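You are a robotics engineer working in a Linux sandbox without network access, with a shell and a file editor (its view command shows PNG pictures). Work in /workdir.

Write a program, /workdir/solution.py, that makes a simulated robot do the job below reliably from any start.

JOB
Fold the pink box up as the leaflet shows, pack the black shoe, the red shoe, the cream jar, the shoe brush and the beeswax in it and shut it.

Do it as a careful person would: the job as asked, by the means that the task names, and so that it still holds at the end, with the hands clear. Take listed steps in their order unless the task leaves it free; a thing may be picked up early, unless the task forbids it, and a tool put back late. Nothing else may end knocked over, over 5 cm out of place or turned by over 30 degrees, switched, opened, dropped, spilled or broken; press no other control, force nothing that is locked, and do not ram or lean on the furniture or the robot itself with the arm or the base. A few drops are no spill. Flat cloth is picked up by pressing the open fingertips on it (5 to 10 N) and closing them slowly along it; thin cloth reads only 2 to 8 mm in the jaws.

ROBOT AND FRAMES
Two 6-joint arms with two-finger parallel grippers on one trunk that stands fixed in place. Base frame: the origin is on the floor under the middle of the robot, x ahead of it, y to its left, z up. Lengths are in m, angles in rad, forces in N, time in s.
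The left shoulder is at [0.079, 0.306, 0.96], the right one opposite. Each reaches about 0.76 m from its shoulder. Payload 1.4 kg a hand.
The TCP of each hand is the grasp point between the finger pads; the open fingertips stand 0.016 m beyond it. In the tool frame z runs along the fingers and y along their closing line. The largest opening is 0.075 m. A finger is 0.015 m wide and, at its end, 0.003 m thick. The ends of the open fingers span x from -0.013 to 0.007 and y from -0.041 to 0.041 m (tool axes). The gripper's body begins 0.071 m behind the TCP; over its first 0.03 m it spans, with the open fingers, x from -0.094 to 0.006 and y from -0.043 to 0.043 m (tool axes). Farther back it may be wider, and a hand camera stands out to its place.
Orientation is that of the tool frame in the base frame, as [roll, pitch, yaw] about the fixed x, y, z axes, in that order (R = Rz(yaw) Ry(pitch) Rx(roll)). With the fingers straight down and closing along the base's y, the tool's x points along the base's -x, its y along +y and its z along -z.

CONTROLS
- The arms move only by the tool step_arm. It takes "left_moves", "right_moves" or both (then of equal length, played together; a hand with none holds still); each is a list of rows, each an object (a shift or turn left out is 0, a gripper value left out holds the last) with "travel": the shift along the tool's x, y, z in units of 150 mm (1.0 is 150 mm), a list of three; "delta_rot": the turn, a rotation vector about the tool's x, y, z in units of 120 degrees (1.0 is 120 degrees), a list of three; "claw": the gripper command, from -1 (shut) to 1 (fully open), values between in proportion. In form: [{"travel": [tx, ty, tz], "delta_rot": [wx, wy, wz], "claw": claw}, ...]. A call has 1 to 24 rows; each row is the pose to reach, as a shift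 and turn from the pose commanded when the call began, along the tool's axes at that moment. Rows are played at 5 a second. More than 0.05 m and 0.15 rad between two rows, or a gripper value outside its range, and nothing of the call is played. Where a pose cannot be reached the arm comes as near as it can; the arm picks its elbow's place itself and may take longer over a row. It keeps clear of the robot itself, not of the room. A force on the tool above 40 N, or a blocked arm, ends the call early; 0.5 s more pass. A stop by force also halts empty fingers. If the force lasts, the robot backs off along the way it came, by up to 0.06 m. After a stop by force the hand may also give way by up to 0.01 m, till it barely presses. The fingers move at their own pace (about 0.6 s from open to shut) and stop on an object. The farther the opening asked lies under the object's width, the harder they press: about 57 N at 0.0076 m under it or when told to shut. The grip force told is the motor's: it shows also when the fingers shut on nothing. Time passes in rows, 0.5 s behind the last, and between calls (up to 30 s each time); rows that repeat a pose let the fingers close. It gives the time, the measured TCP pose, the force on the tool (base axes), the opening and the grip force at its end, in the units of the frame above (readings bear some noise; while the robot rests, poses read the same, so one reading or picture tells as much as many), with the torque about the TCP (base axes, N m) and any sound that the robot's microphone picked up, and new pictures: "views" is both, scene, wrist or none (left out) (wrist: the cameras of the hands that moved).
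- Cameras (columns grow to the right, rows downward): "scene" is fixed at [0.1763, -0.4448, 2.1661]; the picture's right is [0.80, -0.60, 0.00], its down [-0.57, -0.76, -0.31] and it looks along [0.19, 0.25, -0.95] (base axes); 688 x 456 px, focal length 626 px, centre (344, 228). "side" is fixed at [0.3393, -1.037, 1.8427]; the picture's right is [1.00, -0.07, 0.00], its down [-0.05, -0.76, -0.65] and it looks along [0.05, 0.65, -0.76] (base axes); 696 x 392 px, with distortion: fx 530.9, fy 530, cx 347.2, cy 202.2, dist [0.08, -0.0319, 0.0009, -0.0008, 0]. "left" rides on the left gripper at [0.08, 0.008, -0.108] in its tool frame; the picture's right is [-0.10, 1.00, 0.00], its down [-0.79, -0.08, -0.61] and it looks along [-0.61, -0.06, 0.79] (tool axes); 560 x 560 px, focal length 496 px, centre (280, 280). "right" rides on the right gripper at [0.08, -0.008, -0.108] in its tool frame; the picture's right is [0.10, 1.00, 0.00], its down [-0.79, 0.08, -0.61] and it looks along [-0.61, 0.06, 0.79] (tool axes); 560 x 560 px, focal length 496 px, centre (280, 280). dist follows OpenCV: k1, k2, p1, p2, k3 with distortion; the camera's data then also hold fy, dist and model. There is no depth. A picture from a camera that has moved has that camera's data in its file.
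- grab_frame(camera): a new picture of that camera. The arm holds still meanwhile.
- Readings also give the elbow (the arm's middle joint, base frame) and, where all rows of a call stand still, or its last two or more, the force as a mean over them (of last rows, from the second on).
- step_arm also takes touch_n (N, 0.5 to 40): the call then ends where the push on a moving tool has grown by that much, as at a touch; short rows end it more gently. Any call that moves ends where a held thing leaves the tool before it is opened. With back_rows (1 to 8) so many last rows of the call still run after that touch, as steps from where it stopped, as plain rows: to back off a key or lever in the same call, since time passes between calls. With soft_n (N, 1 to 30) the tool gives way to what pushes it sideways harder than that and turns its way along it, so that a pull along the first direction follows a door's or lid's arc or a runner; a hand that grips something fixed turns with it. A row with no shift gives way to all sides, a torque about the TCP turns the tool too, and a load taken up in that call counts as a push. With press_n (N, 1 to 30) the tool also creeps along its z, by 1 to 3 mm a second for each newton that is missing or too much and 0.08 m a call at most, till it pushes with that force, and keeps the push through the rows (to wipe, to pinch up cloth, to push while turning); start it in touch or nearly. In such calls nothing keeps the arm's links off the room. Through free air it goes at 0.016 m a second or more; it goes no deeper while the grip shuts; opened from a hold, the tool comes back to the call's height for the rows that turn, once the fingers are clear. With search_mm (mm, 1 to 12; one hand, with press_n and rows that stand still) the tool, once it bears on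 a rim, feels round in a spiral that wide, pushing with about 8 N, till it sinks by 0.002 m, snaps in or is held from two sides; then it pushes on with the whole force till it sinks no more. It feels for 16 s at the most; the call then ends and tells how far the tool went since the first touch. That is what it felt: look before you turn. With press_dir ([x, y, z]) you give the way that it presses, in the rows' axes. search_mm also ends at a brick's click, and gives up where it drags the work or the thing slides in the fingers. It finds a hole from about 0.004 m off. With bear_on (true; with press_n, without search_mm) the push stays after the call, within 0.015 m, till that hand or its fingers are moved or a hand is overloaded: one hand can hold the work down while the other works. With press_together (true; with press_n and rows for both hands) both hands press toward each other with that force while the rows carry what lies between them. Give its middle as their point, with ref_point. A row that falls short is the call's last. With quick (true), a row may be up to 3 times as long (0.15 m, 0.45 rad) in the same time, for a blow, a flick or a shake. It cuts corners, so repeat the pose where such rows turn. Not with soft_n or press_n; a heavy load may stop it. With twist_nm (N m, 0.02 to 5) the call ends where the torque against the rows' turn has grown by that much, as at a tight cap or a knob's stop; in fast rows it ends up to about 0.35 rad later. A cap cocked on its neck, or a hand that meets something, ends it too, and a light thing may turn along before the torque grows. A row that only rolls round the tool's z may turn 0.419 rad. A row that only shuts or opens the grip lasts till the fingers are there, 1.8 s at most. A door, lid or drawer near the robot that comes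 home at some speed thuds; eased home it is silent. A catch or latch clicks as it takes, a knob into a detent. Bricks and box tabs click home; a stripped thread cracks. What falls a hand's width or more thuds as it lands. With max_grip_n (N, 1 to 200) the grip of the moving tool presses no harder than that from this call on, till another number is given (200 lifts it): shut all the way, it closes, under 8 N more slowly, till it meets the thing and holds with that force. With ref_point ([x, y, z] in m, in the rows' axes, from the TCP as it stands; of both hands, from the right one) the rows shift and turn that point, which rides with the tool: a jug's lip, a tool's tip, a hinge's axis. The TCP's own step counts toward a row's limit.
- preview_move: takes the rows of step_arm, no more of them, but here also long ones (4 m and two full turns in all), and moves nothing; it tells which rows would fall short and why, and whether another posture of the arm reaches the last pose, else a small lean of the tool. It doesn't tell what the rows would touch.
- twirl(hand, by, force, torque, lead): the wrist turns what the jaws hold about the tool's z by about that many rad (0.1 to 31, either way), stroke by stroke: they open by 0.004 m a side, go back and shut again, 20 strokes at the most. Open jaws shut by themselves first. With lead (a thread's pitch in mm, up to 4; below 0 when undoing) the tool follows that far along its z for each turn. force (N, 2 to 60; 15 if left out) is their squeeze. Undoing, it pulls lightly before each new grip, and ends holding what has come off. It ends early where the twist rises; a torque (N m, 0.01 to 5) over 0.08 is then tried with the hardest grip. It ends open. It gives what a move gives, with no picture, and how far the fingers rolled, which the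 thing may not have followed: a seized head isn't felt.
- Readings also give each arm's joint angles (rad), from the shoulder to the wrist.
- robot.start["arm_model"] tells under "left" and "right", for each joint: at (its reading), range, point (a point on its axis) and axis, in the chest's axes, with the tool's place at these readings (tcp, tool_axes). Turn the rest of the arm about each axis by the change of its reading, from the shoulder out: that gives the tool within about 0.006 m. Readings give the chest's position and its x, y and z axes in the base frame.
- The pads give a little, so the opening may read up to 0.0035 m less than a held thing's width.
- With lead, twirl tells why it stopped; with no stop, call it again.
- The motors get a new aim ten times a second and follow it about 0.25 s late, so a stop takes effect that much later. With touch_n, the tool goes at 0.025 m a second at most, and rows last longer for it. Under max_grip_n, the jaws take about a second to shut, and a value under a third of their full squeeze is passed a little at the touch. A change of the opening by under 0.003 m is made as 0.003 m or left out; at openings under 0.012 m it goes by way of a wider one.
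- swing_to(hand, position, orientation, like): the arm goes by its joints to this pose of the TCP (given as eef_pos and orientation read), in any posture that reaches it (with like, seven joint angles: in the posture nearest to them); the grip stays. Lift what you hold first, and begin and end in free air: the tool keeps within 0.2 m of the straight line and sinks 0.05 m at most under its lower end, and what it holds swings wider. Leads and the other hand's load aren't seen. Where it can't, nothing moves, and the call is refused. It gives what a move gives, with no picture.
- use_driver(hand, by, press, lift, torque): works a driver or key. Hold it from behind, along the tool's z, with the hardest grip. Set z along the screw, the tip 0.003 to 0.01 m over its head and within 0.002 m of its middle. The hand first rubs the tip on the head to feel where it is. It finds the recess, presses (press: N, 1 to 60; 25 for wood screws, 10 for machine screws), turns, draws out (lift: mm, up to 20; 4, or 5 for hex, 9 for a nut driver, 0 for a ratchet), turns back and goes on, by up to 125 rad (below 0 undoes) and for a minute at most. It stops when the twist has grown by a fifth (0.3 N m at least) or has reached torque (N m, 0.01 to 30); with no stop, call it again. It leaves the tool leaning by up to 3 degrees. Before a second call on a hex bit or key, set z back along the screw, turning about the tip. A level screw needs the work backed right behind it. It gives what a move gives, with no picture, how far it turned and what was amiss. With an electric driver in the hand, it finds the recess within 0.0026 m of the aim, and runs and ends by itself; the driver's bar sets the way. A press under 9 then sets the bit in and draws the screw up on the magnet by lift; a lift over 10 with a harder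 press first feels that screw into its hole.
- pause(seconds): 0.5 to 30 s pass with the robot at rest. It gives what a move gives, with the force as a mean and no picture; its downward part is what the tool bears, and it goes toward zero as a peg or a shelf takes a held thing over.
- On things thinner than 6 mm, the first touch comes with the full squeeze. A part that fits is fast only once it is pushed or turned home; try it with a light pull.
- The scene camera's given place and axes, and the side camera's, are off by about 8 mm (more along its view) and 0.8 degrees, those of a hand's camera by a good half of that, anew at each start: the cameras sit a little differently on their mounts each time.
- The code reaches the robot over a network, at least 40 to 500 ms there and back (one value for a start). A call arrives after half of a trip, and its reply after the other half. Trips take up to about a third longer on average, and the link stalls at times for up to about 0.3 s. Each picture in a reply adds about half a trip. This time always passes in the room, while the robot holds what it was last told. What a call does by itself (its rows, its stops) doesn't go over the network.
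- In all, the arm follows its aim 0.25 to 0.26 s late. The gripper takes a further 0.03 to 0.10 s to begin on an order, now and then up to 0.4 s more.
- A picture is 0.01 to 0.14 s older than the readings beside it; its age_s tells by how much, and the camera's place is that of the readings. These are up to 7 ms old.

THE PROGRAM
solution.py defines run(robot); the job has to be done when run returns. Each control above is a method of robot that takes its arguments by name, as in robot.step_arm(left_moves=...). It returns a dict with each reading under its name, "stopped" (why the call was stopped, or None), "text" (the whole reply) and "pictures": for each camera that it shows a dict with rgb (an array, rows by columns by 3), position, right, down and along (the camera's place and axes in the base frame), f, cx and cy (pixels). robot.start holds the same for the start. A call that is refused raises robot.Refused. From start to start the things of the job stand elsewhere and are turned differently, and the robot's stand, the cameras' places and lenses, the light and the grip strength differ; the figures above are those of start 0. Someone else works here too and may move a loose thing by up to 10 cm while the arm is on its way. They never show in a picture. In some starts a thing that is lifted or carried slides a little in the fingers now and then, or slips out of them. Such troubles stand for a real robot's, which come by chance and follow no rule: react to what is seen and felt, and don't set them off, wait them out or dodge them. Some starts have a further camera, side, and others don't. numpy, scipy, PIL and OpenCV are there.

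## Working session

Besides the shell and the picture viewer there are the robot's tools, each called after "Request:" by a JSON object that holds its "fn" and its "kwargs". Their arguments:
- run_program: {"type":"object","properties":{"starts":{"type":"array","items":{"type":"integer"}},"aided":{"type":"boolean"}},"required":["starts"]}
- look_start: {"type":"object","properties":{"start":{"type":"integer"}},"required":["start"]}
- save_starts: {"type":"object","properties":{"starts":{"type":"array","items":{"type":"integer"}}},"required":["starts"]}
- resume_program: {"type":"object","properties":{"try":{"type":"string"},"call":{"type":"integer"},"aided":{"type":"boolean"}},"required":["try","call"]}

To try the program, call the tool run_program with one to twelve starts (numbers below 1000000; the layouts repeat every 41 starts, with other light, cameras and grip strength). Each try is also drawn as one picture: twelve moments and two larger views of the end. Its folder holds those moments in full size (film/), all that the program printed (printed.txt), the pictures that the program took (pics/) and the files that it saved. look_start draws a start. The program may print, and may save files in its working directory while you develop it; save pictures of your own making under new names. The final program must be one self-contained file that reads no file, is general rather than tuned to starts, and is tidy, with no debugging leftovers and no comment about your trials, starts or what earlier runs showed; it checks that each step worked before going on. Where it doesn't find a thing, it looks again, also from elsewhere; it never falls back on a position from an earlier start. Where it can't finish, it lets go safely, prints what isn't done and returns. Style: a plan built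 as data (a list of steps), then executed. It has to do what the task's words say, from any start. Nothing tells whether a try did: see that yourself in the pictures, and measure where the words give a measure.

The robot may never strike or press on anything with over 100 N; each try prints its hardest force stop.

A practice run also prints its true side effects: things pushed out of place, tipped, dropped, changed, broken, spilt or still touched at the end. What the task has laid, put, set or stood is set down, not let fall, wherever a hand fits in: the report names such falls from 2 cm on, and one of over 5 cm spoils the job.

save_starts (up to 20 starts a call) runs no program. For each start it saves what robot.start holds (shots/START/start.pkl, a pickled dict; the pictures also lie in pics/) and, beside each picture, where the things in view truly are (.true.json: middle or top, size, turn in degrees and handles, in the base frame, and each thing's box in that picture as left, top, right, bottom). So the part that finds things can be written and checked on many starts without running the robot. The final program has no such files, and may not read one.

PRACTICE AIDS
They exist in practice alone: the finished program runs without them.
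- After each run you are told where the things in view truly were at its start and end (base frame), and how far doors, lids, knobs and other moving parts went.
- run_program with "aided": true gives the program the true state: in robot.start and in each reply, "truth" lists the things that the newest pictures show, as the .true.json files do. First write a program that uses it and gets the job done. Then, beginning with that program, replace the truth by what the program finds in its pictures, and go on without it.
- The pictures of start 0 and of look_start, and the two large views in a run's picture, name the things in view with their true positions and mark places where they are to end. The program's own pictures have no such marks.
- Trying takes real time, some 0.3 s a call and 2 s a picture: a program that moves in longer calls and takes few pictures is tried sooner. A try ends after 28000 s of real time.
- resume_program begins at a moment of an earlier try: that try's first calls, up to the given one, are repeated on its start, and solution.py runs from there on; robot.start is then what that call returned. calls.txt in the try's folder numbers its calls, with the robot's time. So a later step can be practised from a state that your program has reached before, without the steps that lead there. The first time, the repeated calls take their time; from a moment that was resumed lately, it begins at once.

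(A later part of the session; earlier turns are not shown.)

```bash
cd /workdir; ls; wc -l src/*
```

```text
__pycache__
alldry.sh
dev.py
dry.py
dryrun.py
ed.py
empty.py
fit1.py
fit2.py
lib0.py
lib1.py
lib2.py
log.pkl
maps.py
mk.sh
mont.py
off1.py
off2.py
off3.py
off4.py
off5.py
old
pics
runs
scan1.py
scan2.py
shots
solution.py
src
start0
summ.py
t0.py
t1.py
t2.py
t3.py
t5.py
t6.py
t7.py
tab.py
top.py
v
vdev.py
x1.py
x2.py
x3.py
x4.py
x5.py
y1.py
y10.py
y11.py
y2.py
y3.py
y4.py
y5.py
y6.py
y7.py
y8.py
y9.py
   254 src/a_geom.py
    93 src/b_box.py
   198 src/c_arm.py
   288 src/d_see.py
   126 src/d_things.py
   198 src/e_start.py
   180 src/f_plan.py
   394 src/g_fold.py
   178 src/h_pack.py
   160 src/i_move.py
   105 src/j_shut.py
   182 src/k_run.py
  2356 total
```

```bash
cd /workdir; cat src/a_geom.py src/b_box.py src/c_arm.py
```

```text
"""Fold the pink box from its flat blank, pack five things into it and shut it.

Lengths are in mm and poses are 4x4 matrices. Angles are in degrees, but for joint angles (rad).
The geometry works on whole arrays of poses at once.
"""
import contextlib
import copy
import functools
import itertools
import re

import cv2
import numpy as np
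from scipy.ndimage import map_coordinates, maximum_filter1d
from scipy.spatial import cKDTree
from scipy.spatial.transform import Rotation

HANDS = ("left", "right")
OTHER = {"left": "right", "right": "left"}
SIDE = {"left": 1, "right": -1}
TABLE = 740.0
ENDS = ("left", "right")
NOTHING = np.zeros((0, 3))
THINGS = {"black shoe": (112, 45, 30), "red shoe": (112, 45, 30), "cream jar": (44, 44, 30),
          "shoe brush": (85, 26, 26), "beeswax": (50, 30, 22)}


class Stuck(Exception):
    """A step cannot be finished."""


def expect(condition, trouble):
    if not condition:
        raise Stuck(trouble)


# ---------------------------------------------------------------- poses

def sin(degrees):
    return np.sin(np.radians(degrees))


def cos(degrees):
    return np.cos(np.radians(degrees))


def bearing(x, y):
    return np.degrees(np.arctan2(y, x))


def wrap(degrees, period=360.0):
    return (degrees + period / 2) % period - period / 2


def length(vectors):
    return np.linalg.norm(vectors, axis=-1)


def unit(vectors):
    return vectors / (length(vectors)[..., None] + 1e-12)


def shift(x=0.0, y=0.0, z=0.0):
    pose = np.zeros(np.broadcast(x, y, z).shape + (1, 1)) + np.eye(4)
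    pose[..., 0, 3], pose[..., 1, 3], pose[..., 2, 3] = x, y, z
    return pose


def _about(i, j, degrees):
    pose = np.zeros(np.shape(degrees) + (1, 1)) + np.eye(4)
    pose[..., i, i] = pose[..., j, j] = cos(degrees)
    pose[..., j, i] = sin(degrees)
    pose[..., i, j] = -pose[..., j, i]
    return pose


def rx(degrees):
    return _about(1, 2, degrees)


def ry(degrees):
    return _about(2, 0, degrees)


def rz(degrees):
    return _about(0, 1, degrees)


def pose_of(axes, position=(0, 0, 0)):
    pose = shift(*position)
    pose[:3, :3] = axes
    return pose


def nudge(six):
    """The pose of a shift (mm) and a rotation vector (degrees)."""
    return pose_of(cv2.Rodrigues(np.radians(six[3:6]))[0], six[:3])


def inverse(pose):
    result = pose.copy()
    result[..., :3, :3] = pose[..., :3, :3].swapaxes(-1, -2)
    result[..., :3, 3:] = -result[..., :3, :3] @ pose[..., :3, 3:]
    return result


def apply(pose, points):
    offset = pose[..., :3, 3]
    return np.asarray(points, float) @ pose[..., :3, :3].swapaxes(-1, -2) + (offset if np.ndim(points) == 1 else offset[..., None, :])


def turn_of(pose):
    return Rotation.from_matrix(pose[:3, :3]).as_rotvec(degrees=True)


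def blend(a, b, share):
    step = inverse(a) @ b
    return a @ nudge(np.r_[step[:3, 3], turn_of(step)] * share)


def box_at(x, y, yaw):
    return shift(x, y, TABLE) @ rz(yaw)


def place_of(pose):
    return np.array([*pose[:2, 3], bearing(*pose[:2, 0])])


def apart(this, that, period=360):
    """How far two things on the table are from each other, in mm and in degrees."""
    step = place_of(this) - place_of(that)
    return np.array([length(step[:2]), abs(wrap(step[2], period))])


def grid(*axes):
    return np.array(list(itertools.product(*axes)), float)


# ---------------------------------------------------------------- kinematics

DOWN = ry(180)                      # fingers straight down, closing along y
TIP = 16.0                          # the fingertips' place along the tool's z
OPEN = 75.0
UPPER_ARM, FOREARM, FOREARM_DROP, WRIST = 264.0, 245.0, 60.0, 74.0
LOWER_ARM, ELBOW_ZERO = np.hypot(FOREARM, FOREARM_DROP), 90 - bearing(FOREARM, FOREARM_DROP)
FOOT = {hand: shift(60, 300 * SIDE[hand], 960) for hand in HANDS}
LINK_STEPS = (shift(), shift(20), shift(z=UPPER_ARM), shift(FOREARM, 0, FOREARM_DROP), shift(WRIST), shift())
FLANGE = ry(90) @ shift(44.0, 0, 166.4)
AXES = (2, 1, 1, 1, 2, 0)
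LOW = np.array([-2.58, -1.536, -1.536, -1.536, -1.536, -2.059])
HIGH = np.array([2.58, 2.059, 1.483, 1.536, 1.536, 2.059])
STIFFNESS = np.array([80e3, 80e3, 80e3, 10e3, 10e3, 10e3])      # N mm / rad
FLEX = np.array([0.5, 0.5, 1.0, 15.0, 15.0, 15.0]) * 1e-6       # rad / N mm, unseen by the motors
LOAD_FLEX = 0.4 * FLEX
FRICTION = np.array([0.004, 0.0045, 0.004, 0.005, 0.005, 0.005])  # rad by which a joint trails
LINK_WEIGHTS = ((1, (0, 0, 132), 12.8), (2, (122, 0, 30), 9.8), (3, (0, 0, 0), 4.4),
                (4, (0, 0, 0), 3.9), (6, (-30, 0, -100), 7.4))


def links(hand, q):
    """The frames of the six joints and of the tool."""
    frames, frame = [], FOOT[hand]
    for step, axis, angle in zip(LINK_STEPS, AXES, np.moveaxis(np.degrees(q), -1, 0)):
        frame = frame @ step @ (rx, ry, rz)[axis](angle)
        frames.append(frame)
    return frames + [frame @ FLANGE]


def forward(hand, q):
    return links(hand, q)[6]


def solve(hand, pose):
    """The joint angles for a tool pose."""
    wrist = inverse(FOOT[hand]) @ pose @ inverse(FLANGE)
    x, y, z = np.moveaxis(wrist[..., :3, 3], -1, 0)
    swivel = bearing(x, y)
    axes = rz(-swivel) @ wrist
    pitch, yaw = bearing(axes[..., 0, 0], -axes[..., 2, 0]), np.degrees(np.arcsin(np.clip(axes[..., 1, 0], -1, 1)))
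    rest = rz(-yaw) @ ry(-pitch) @ axes
    out, up = np.hypot(x, y) - 20 - WRIST * cos(pitch), z + WRIST * sin(pitch)
    bend = np.degrees(np.arccos(np.clip((out ** 2 + up ** 2 - UPPER_ARM ** 2 - LOWER_ARM ** 2) / (2 * UPPER_ARM * LOWER_ARM), -1, 1)))
    shoulder, elbow = bearing(up, out) - bearing(UPPER_ARM + LOWER_ARM * cos(bend), LOWER_ARM * sin(bend)), bend - ELBOW_ZERO
    return np.radians(np.stack([swivel, shoulder, elbow, wrap(pitch - shoulder - elbow), yaw,
                                bearing(rest[..., 1, 1], rest[..., 2, 1])], -1))


def slack(q):
    """How far joint angles lie inside the arm's limits, in mm or in hundredths of a radian; below 0 is out of reach."""
    bend = np.maximum(np.degrees(q[..., 2]) + ELBOW_ZERO, 0)
    span = np.hypot(UPPER_ARM + LOWER_ARM * cos(bend), LOWER_ARM * sin(bend))
    return np.minimum(100 * np.minimum(q - LOW, HIGH - q).min(-1), UPPER_ARM + LOWER_ARM - 4 - span)


def torques(frames, point, force):
    """The joint torques with which the arm exerts a force at a point."""
    origins = np.stack([frame[..., :3, 3] for frame in frames[:6]], -2)
    axes = np.stack([frame[..., :3, axis] for frame, axis in zip(frames, AXES)], -2)
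    return (np.cross(point[..., None, :] - origins, np.asarray(force)[..., None, :]) * axes).sum(-1)


def sag(frames):
    """How far the links bend beyond the motors under their own weight."""
    return FLEX * sum(torques(frames, apply(frames[link], centre), (0, 0, -weight)) * (np.arange(6) <= link)
                      for link, centre, weight in LINK_WEIGHTS)


# The arm as balls (centre and radius), link by link. The jaws' balls are counted from the pad.
JAW_BALLS = np.array([(7, 1, 9, 0), (-15, 19, -19, 0), (-65, 32, -50, 0), (16, 9, -53, 2)])
LINK_BALLS = {6: np.array([(-93, 50, -69, 1), (-93, -50, -69, 1), (-59, 50, -92, 0), (-59, -50, -92, 0), (-12, 48, -81, 0),
                           (-12, -48, -81, 0), (-103, 0, -84, 2), (-28, 0, -133, 26), (-40, 0, -165, 28), (-54, 0, -153, 30),
                           (10, 0, -118, 0), (47, 0, -128, 2), (87, 0, -125, 9)]),
              4: np.array([(-4, 0, -16, 33)]),
              3: np.array([(10, 0, 0, 52), (78, 0, 60, 37), (57, 0, 59, 36), (-5, 29, 7, 26), (-5, -29, 7, 26), (72, 0, 38, 34)]),
              2: np.array([(212, 0, 52, 43), (175, 0, 53, 36), (143, 0, 75, 41), (100, 0, 59, 33), (25, 0, 68, 80), (-4, 0, 2, 62)])}
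RADII = np.concatenate([JAW_BALLS, JAW_BALLS, *LINK_BALLS.values()])[:, 3].astype(np.float32)
BEHIND_HAND = slice(2 * len(JAW_BALLS) + len(LINK_BALLS[6]), None)
BEAM = np.array([(-100, -430, 782), (166, 430, 870)])           # it carries the arms


def balls(frames, gap):
    jaw = JAW_BALLS[:, :3] + np.multiply.outer(gap, [(0, 0.5, 0)])
    return np.concatenate([apply(frames[6], jaw), apply(frames[6], jaw * (1, -1, 1))]
                          + [apply(frames[link], group[:, :3]) for link, group in LINK_BALLS.items()], -2).astype(np.float32)


def beam_distance(points):
    return length(np.maximum(np.maximum(BEAM[0] - points, points - BEAM[1]), 0))


# The hand more finely: a finger's far edge and thickness along the tool's z, and the blocks behind the fingers.
FINGER_Z, FINGER_EDGE, FINGER_BACK = (-40, -31, -12, TIP), (-94, -45, -27, -6.3), (24, 15.4, 7.5, 2.7)
BLOCKS = np.array([((-94, -45, -90), (7, 45, -62)), ((-76, -32, -200), (-12, 32, -85)), ((0, -20, -138), (98, 20, -104))])


def hand_clearance(tool, gap, points):
    """How far the hand is from the nearest of the points."""
    if not len(points):
        return np.full(np.shape(gap), np.inf)
    x, y, z = np.moveaxis(apply(inverse(tool), points).astype(np.float32), -1, 0)
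    aside = abs(y) - np.asarray(gap)[..., None] / 2
    parts = [(0.75 * (np.interp(z, FINGER_Z, FINGER_EDGE) - x), x - 6.6, -aside, aside - np.interp(z, FINGER_Z, FINGER_BACK), z - TIP, -70 - z)]
    parts += [(low[0] - x, x - high[0], abs(y) - high[1], low[2] - z, z - high[2]) for low, high in BLOCKS.astype(np.float32)]
    return np.min([functools.reduce(np.maximum, sides).min(-1) for sides in parts], 0)


def hand_bottom(tool, gap):
    """The height of the hand's lowest point, its fingers aside."""
    up = tool[..., 2, :3]
    knuckles = np.minimum(-94 * up[..., 0], 6.6 * up[..., 0]) - abs(up[..., 1]) * (gap / 2 + 24) - 40 * up[..., 2]
    blocks = (BLOCKS * up[..., None, None, :]).min(-2).sum(-1).min(-1)
    return tool[..., 2, 3] + np.minimum(knuckles, blocks)


# ---------------------------------------------------------------- the blank

CARD = 3.0


def _mirrored(half):
    return half + [(-x, y) for x, y in reversed(half)]


def _panels():
    """name: (parent, a point of the crease, bearing away from the crease, outline), all in the flat blank."""
    panels = {
        "base": (None, None, None, _mirrored([(121.5, -70.7), (121.5, 67.4)])),
        "front wall": ("base", (0, -70.7), -90, _mirrored([(121.7, -111.8), (121.7, -70.7)])),
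        "wall top": ("front wall", (0, -111.8), -90, _mirrored([(119, -118.4), (119, -111.8)])),
        "inner wall": ("wall top", (0, -118.4), -90, _mirrored([(116.1, -158.3), (119, -118.4)])),
        "back wall": ("base", (0, 67.4), 90, _mirrored([(121.7, 67.4), (121.7, 108.5)])),
        "lid": ("back wall", (0, 108.5), 90, _mirrored([(117.4, 108.5), (117.4, 236.6)])),
        "lid flap": ("lid", (0, 236.6), 90, _mirrored([(111.9, 236.6), (100.7, 269.1)])),
    }
    for end, sign in (("left", -1), ("right", 1)):
        outward = 90 - 90 * sign
        for name, parent, crease, away, outline in (
                ("side", "base", (121.5, -1.8), outward, [(121.5, -67.4), (162.6, -67.4), (162.6, 63.8), (121.5, 63.8)]),
                ("front ear", end + " side", (142.8, -67.4), -90,
                 [(124.7, -121.2), (150.9, -121.2), (160.9, -101), (160.9, -67.4), (124.7, -67.4)]),
                ("back ear", end + " side", (142.8, 63.8), 90,
                 [(124.7, 63.8), (160.9, 63.8), (160.9, 92), (150.9, 112.2), (124.7, 112.2)]),
                ("wing", "lid", (117.4, 183.0), outward,
                 [(117.4, 114.3), (124.5, 116), (131, 120.7), (138.5, 129.2), (150.3, 149.4), (150.3, 216.9), (117.4, 229.7)]),
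                ("tab", "inner wall", None, None, [(50.6, -161.2), (82.5, -161.2), (84.5, -158.3), (48.6, -158.3)])):
            panels[f"{end} {name}"] = (parent, crease and (sign * crease[0], crease[1]), away,
                                       [(sign * x, y) for x, y in outline[::sign]])
    return panels


PANELS = _panels()
HINGES = [name for name, panel in PANELS.items() if panel[1]]
CREASE = {name: shift(*PANELS[name][1], CARD / 2) @ rz(PANELS[name][2]) for name in HINGES}
UNCREASE = {name: inverse(frame) for name, frame in CREASE.items()}


def _rim(outline, spacing=4.0):
    """Points along a counter-clockwise outline at mid thickness, and the outline's direction there."""
    points, directions = [], []
    for a, b in zip(outline, outline[1:] + outline[:1]):
        a, b = np.array([*a, CARD / 2]), np.array([*b, CARD / 2])
        count = int(length(b - a) // spacing)
        points += [a + (b - a) * (i + 0.5) / count for i in range(count)]
        directions += [unit(b - a)] * count
    return np.array(points), np.array(directions)


RIMS = {name: _rim(panel[3]) for name, panel in PANELS.items()}
SLABS = {name: np.array([(x, y, z) for x, y in panel[3] for z in (0, CARD)]) for name, panel in PANELS.items()}
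FACES = {name: rim[0][::2] for name, rim in RIMS.items()}
FACES["lid"] = np.r_[FACES["lid"], grid(range(-102, 103, 17), range(124, 222, 16), [CARD / 2])]


def unfold(box, angles):
    """The pose that carries each panel from the flat blank to its place."""
    poses = {}
    for name, (parent, crease, _, _) in PANELS.items():
        poses[name] = poses[parent] if parent else box
        if crease:
            poses[name] = poses[name] @ CREASE[name] @ ry(-angles[name]) @ UNCREASE[name]
    return poses


def crease_frame(angles, name):
    return unfold(np.eye(4), angles)[PANELS[name][0]] @ CREASE[name]


def family(*names):
    """Panels with all that hangs on them."""
    children = [child for child, panel in PANELS.items() if panel[0] in names]
    return [*names, *family(*children)] if names else []


def surface(angles, without=(), lowest=12.0):
    """Points on the panels that stand off the table, in the box's frame."""
    parts = [apply(pose, FACES[name]) for name, pose in unfold(np.eye(4), angles).items() if name not in without]
    points = np.concatenate(parts)
    return points[points[:, 2] > lowest]


def thing_points(name):
    long, wide, high = THINGS[name]
    points = grid(np.linspace(-long / 2, long / 2, long // 9), np.linspace(-wide / 2, wide / 2, wide // 9), (2, high / 2, high))
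    return points[length(points[:, :2]) < long / 2 + 2] if long == wide else points



# ---------------------------------------------------------------- arms

class Pose:
    """Where the tool is to be: its true pose, the jaws' opening and the force it exerts at a point of the tool."""

    def __init__(self, tool, gap=None, force=(0, 0, 0), at=(0, 0, TIP)):
        self.tool, self.gap = tool, gap
        self.force, self.at = np.array(force, float), np.array(at, float)

    def toward(self, other, share):
        gap = None if other.gap is None else self.gap + (other.gap - self.gap) * share
        at = other.at if other.force.any() else self.at
        return Pose(blend(self.tool, other.tool, share), gap, self.force + (other.force - self.force) * share, at)

    def moved(self, frame):
        return Pose(frame @ self.tool, self.gap, self.force @ frame[:3, :3].T, self.at)

    def point(self, tool=None):
        return apply(self.tool if tool is None else tool, self.at[..., None, :])[..., 0, :]

    def __getitem__(self, index):
        return Pose(self.tool[index], self.gap[index], self.force[index], self.at[index])


def stack(poses):
    """Many poses as one that holds arrays."""
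    return Pose(*(np.array([getattr(pose, name) for pose in poses], float) for name in ("tool", "gap", "force", "at")))


class Arm:
    """One arm, steered in true poses: its calibration, give under load and friction are made up for."""

    def __init__(self, cell, hand):
        self.cell, self.hand, self.calibrated, self.load = cell, hand, False, None
        self.goal = Pose(np.eye(4), self.gap())
        self.resume()

    def reading(self, name):
        return self.cell.readings[f"{self.hand}_{name}"]

    def read_pose(self):
        return pose_of(Rotation.from_euler("xyz", self.reading("orientation")).as_matrix(),
                       np.array(self.reading("eef_pos")) * 1000)

    def joints(self):
        return solve(self.hand, self.read_pose())

    def gap(self):
        return self.reading("finger_gap") * 1000

    def force(self):
        return np.array(self.reading("ft_force"))

    def bent_joints(self):
        """The joint angles with the links' bend under their weight and under the force asked for."""
        q = self.joints()
        frames = links(self.hand, q)
        return q + sag(frames) - LOAD_FLEX * torques(frames, self.goal.point(frames[6]), self.goal.force)

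    def tool(self):
        world = self.cell.world
        return world.stand(self.hand) @ forward(self.hand, self.bent_joints() + world.offsets(self.hand))

    def push(self):
        """The force that the tool exerts, from how far its joints give way."""
        q = self.joints()
        frames = links(self.hand, q)
        give = (torques(frames, self.goal.point(frames[6]), np.eye(3)) / STIFFNESS).T
        return np.linalg.lstsq(give, self.command - self.trail - self.trim - q, rcond=None)[0]

    def plan(self, pose):
        """The readings to expect at a pose, the command that gives them, and the margin to the arm's limits."""
        q = solve(self.hand, inverse(self.cell.world.stand(self.hand)) @ pose.tool)
        frames = links(self.hand, q)
        load = torques(frames, pose.point(frames[6]), pose.force)
        expected = q - self.cell.world.offsets(self.hand) - sag(frames) + LOAD_FLEX * load
        command = expected + load / STIFFNESS
        return expected, command, np.minimum(slack(q), slack(command))

    def swing(self, pose):
        """Go by the joints to a pose in free air."""
        expected, command, margin = self.plan(pose)
        if margin < 0:
            raise Stuck(f"the {self.hand} arm cannot reach its place")
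        target, sign = forward(self.hand, command), -SIDE[self.hand]
        like = [sign * command[0], command[1], 0.0, command[2] + np.pi / 2, command[3],
                np.pi / 2 - sign * command[4], sign * command[5]]
        self.cell.call("swing_to", hand=self.hand, position=(target[:3, 3] / 1000).tolist(),
                       orientation=Rotation.from_matrix(target[:3, :3]).as_euler("xyz").tolist(),
                       like=[float(angle) for angle in like])
        self.goal = Pose(pose.tool, self.goal.gap)
        self.command, self.aim = command, command
        self.trail, self.trim = np.zeros(6), np.zeros(6)
        if pose.gap is not None and abs(pose.gap - self.goal.gap) > 0.5:
            self.move(pose)

    def row_count(self, before, after, step, turn):
        """How many rows the way between two poses takes."""
        _, commands, margins = self.plan(stack([before, after]))
        if margins[1] < 0:
            raise Stuck(f"the {self.hand} arm cannot reach its place")
        way = inverse(forward(self.hand, commands[0])) @ forward(self.hand, commands[1])
        return int(max(length(way[:3, 3]) / step, length(turn_of(way)) / turn)) + 1

    def encode(self, rows):
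        """The rows of one call of step_arm; each joint is led by as much as its friction holds it back."""
        origin, moves = inverse(forward(self.hand, self.command)), []
        for pose, aim in zip(rows, self.plan(stack(rows))[1]):
            self.trail = np.clip(self.trail + 2 * (aim - self.aim), -FRICTION, FRICTION)
            self.goal, self.aim = pose, aim
            self.command = np.clip(aim + self.trail + self.trim, LOW + 0.003, HIGH - 0.003)
            way = origin @ forward(self.hand, self.command)
            moves.append({"travel": (way[:3, 3] / 150).tolist(), "delta_rot": (turn_of(way) / 120).tolist(),
                          "claw": float(np.clip(2 * pose.gap / OPEN - 1, -1, 1))})
        return moves

    def move(self, *poses, **options):
        self.cell.move({self: poses}, **options)

    def settle(self, within=0.8):
        """Trim the command in free air till the fingertips stand where they should."""
        for _ in range(4):
            miss = inverse(self.goal.tool) @ self.tool()
            if np.linalg.norm(apply(miss, (0, 0, TIP)) - (0, 0, TIP)) < within and np.linalg.norm(turn_of(miss)) < 0.5:
                return
            error = self.plan(self.goal)[0] - self.joints()
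            self.trail = np.clip(self.trail + 4 * error, -FRICTION, FRICTION)
            self.trim = np.clip(self.trim + 0.7 * error, -0.012, 0.012)
            self.move(self.goal)

    def resume(self):
        """Take the arm's measured place as its command, after a call that ended short."""
        self.goal = Pose(np.eye(4), self.goal.gap)
        self.goal.tool = self.tool()
        self.command, self.aim = self.joints(), self.joints()
        self.trail, self.trim = np.zeros(6), np.zeros(6)


class Cell:
    """The robot, its latest readings and what is known of its surroundings."""

    def __init__(self, robot):
        self.robot, self.readings = robot, robot.start
        self.world = World()
        self.near_edge, self.left_edge = 0.0, 1000.0
        self.fixtures, self.things, self.packed, self.put_aside = NOTHING, {}, {}, set()
        self.clicks, self.station, self.setbacks = 0, self.world.box(), []
        self.arms = {hand: Arm(self, hand) for hand in HANDS}

    def inside_table(self, points):
        return np.minimum(points[..., 0] - self.near_edge, self.left_edge - points[..., 1])

    def contents(self):
        """Points on the packed things, in the box's frame."""
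        return np.concatenate([NOTHING] + [apply(pose, thing_points(name)) for name, pose in self.packed.items()])

    def loose_points(self, without=None):
        return np.concatenate([NOTHING] + [apply(pose, thing_points(name)) for name, pose in self.things.items() if name != without])

    def obstacles(self, without=None):
        """Points on all that stands on the table."""
        box = apply(self.world.box(), np.r_[surface(self.world.angles()), self.contents()])
        return np.r_[self.fixtures, box, self.loose_points(without)]

    def call(self, name, **arguments):
        reply = getattr(self.robot, name)(**arguments)
        if "left_eef_pos" in reply:
            self.readings = reply
        self.clicks += sum(line.count("click") for line in reply["text"].splitlines() if line.startswith("heard"))
        return reply

    def move(self, ways, step=25.0, turn=6.0, holding=False, **options):
        """Move one arm, or both in step, through poses. A slip from the jaws is a fault only while holding."""
        rows = {arm: [arm.goal] for arm in ways}
        for poses in zip(*ways.values()):
            ends = {arm: Pose(pose.tool, rows[arm][-1].gap if pose.gap is None else pose.gap, pose.force, pose.at)
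                    for arm, pose in zip(ways, poses)}
            count = max(arm.row_count(rows[arm][-1], end, step, turn) for arm, end in ends.items())
            for arm, end in ends.items():
                rows[arm] += [rows[arm][-1].toward(end, (i + 1) / count) for i in range(count)]
        count = len(next(iter(rows.values())))
        for first in range(1, count, 24):
            kept = {arm: arm.goal for arm in self.arms.values()}
            reply = self.call("step_arm", **{f"{arm.hand}_moves": arm.encode(way[first:first + 24]) for arm, way in rows.items()}, **options)
            if reply["stopped"] or "out of reach" in reply["text"]:
                for arm in self.arms.values():
                    arm.resume()
                row = re.search(r"stopped in row (\d+)", reply["text"])
                if holding or not row or "left the tool" not in (reply["stopped"] or ""):
                    raise Stuck(f"a move was cut short ({reply['stopped'] or 'out of reach'})")
                rest = first + int(row[1]) - 1
                return self.move({arm: rows.get(arm, [goal] * count)[rest:] for arm, goal in kept.items()}, step, turn, **options)

    def look(self, camera):
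        picture = self.call("grab_frame", camera=camera)["pictures"][camera]
        return View(camera, picture, self.arms.get(camera))
```

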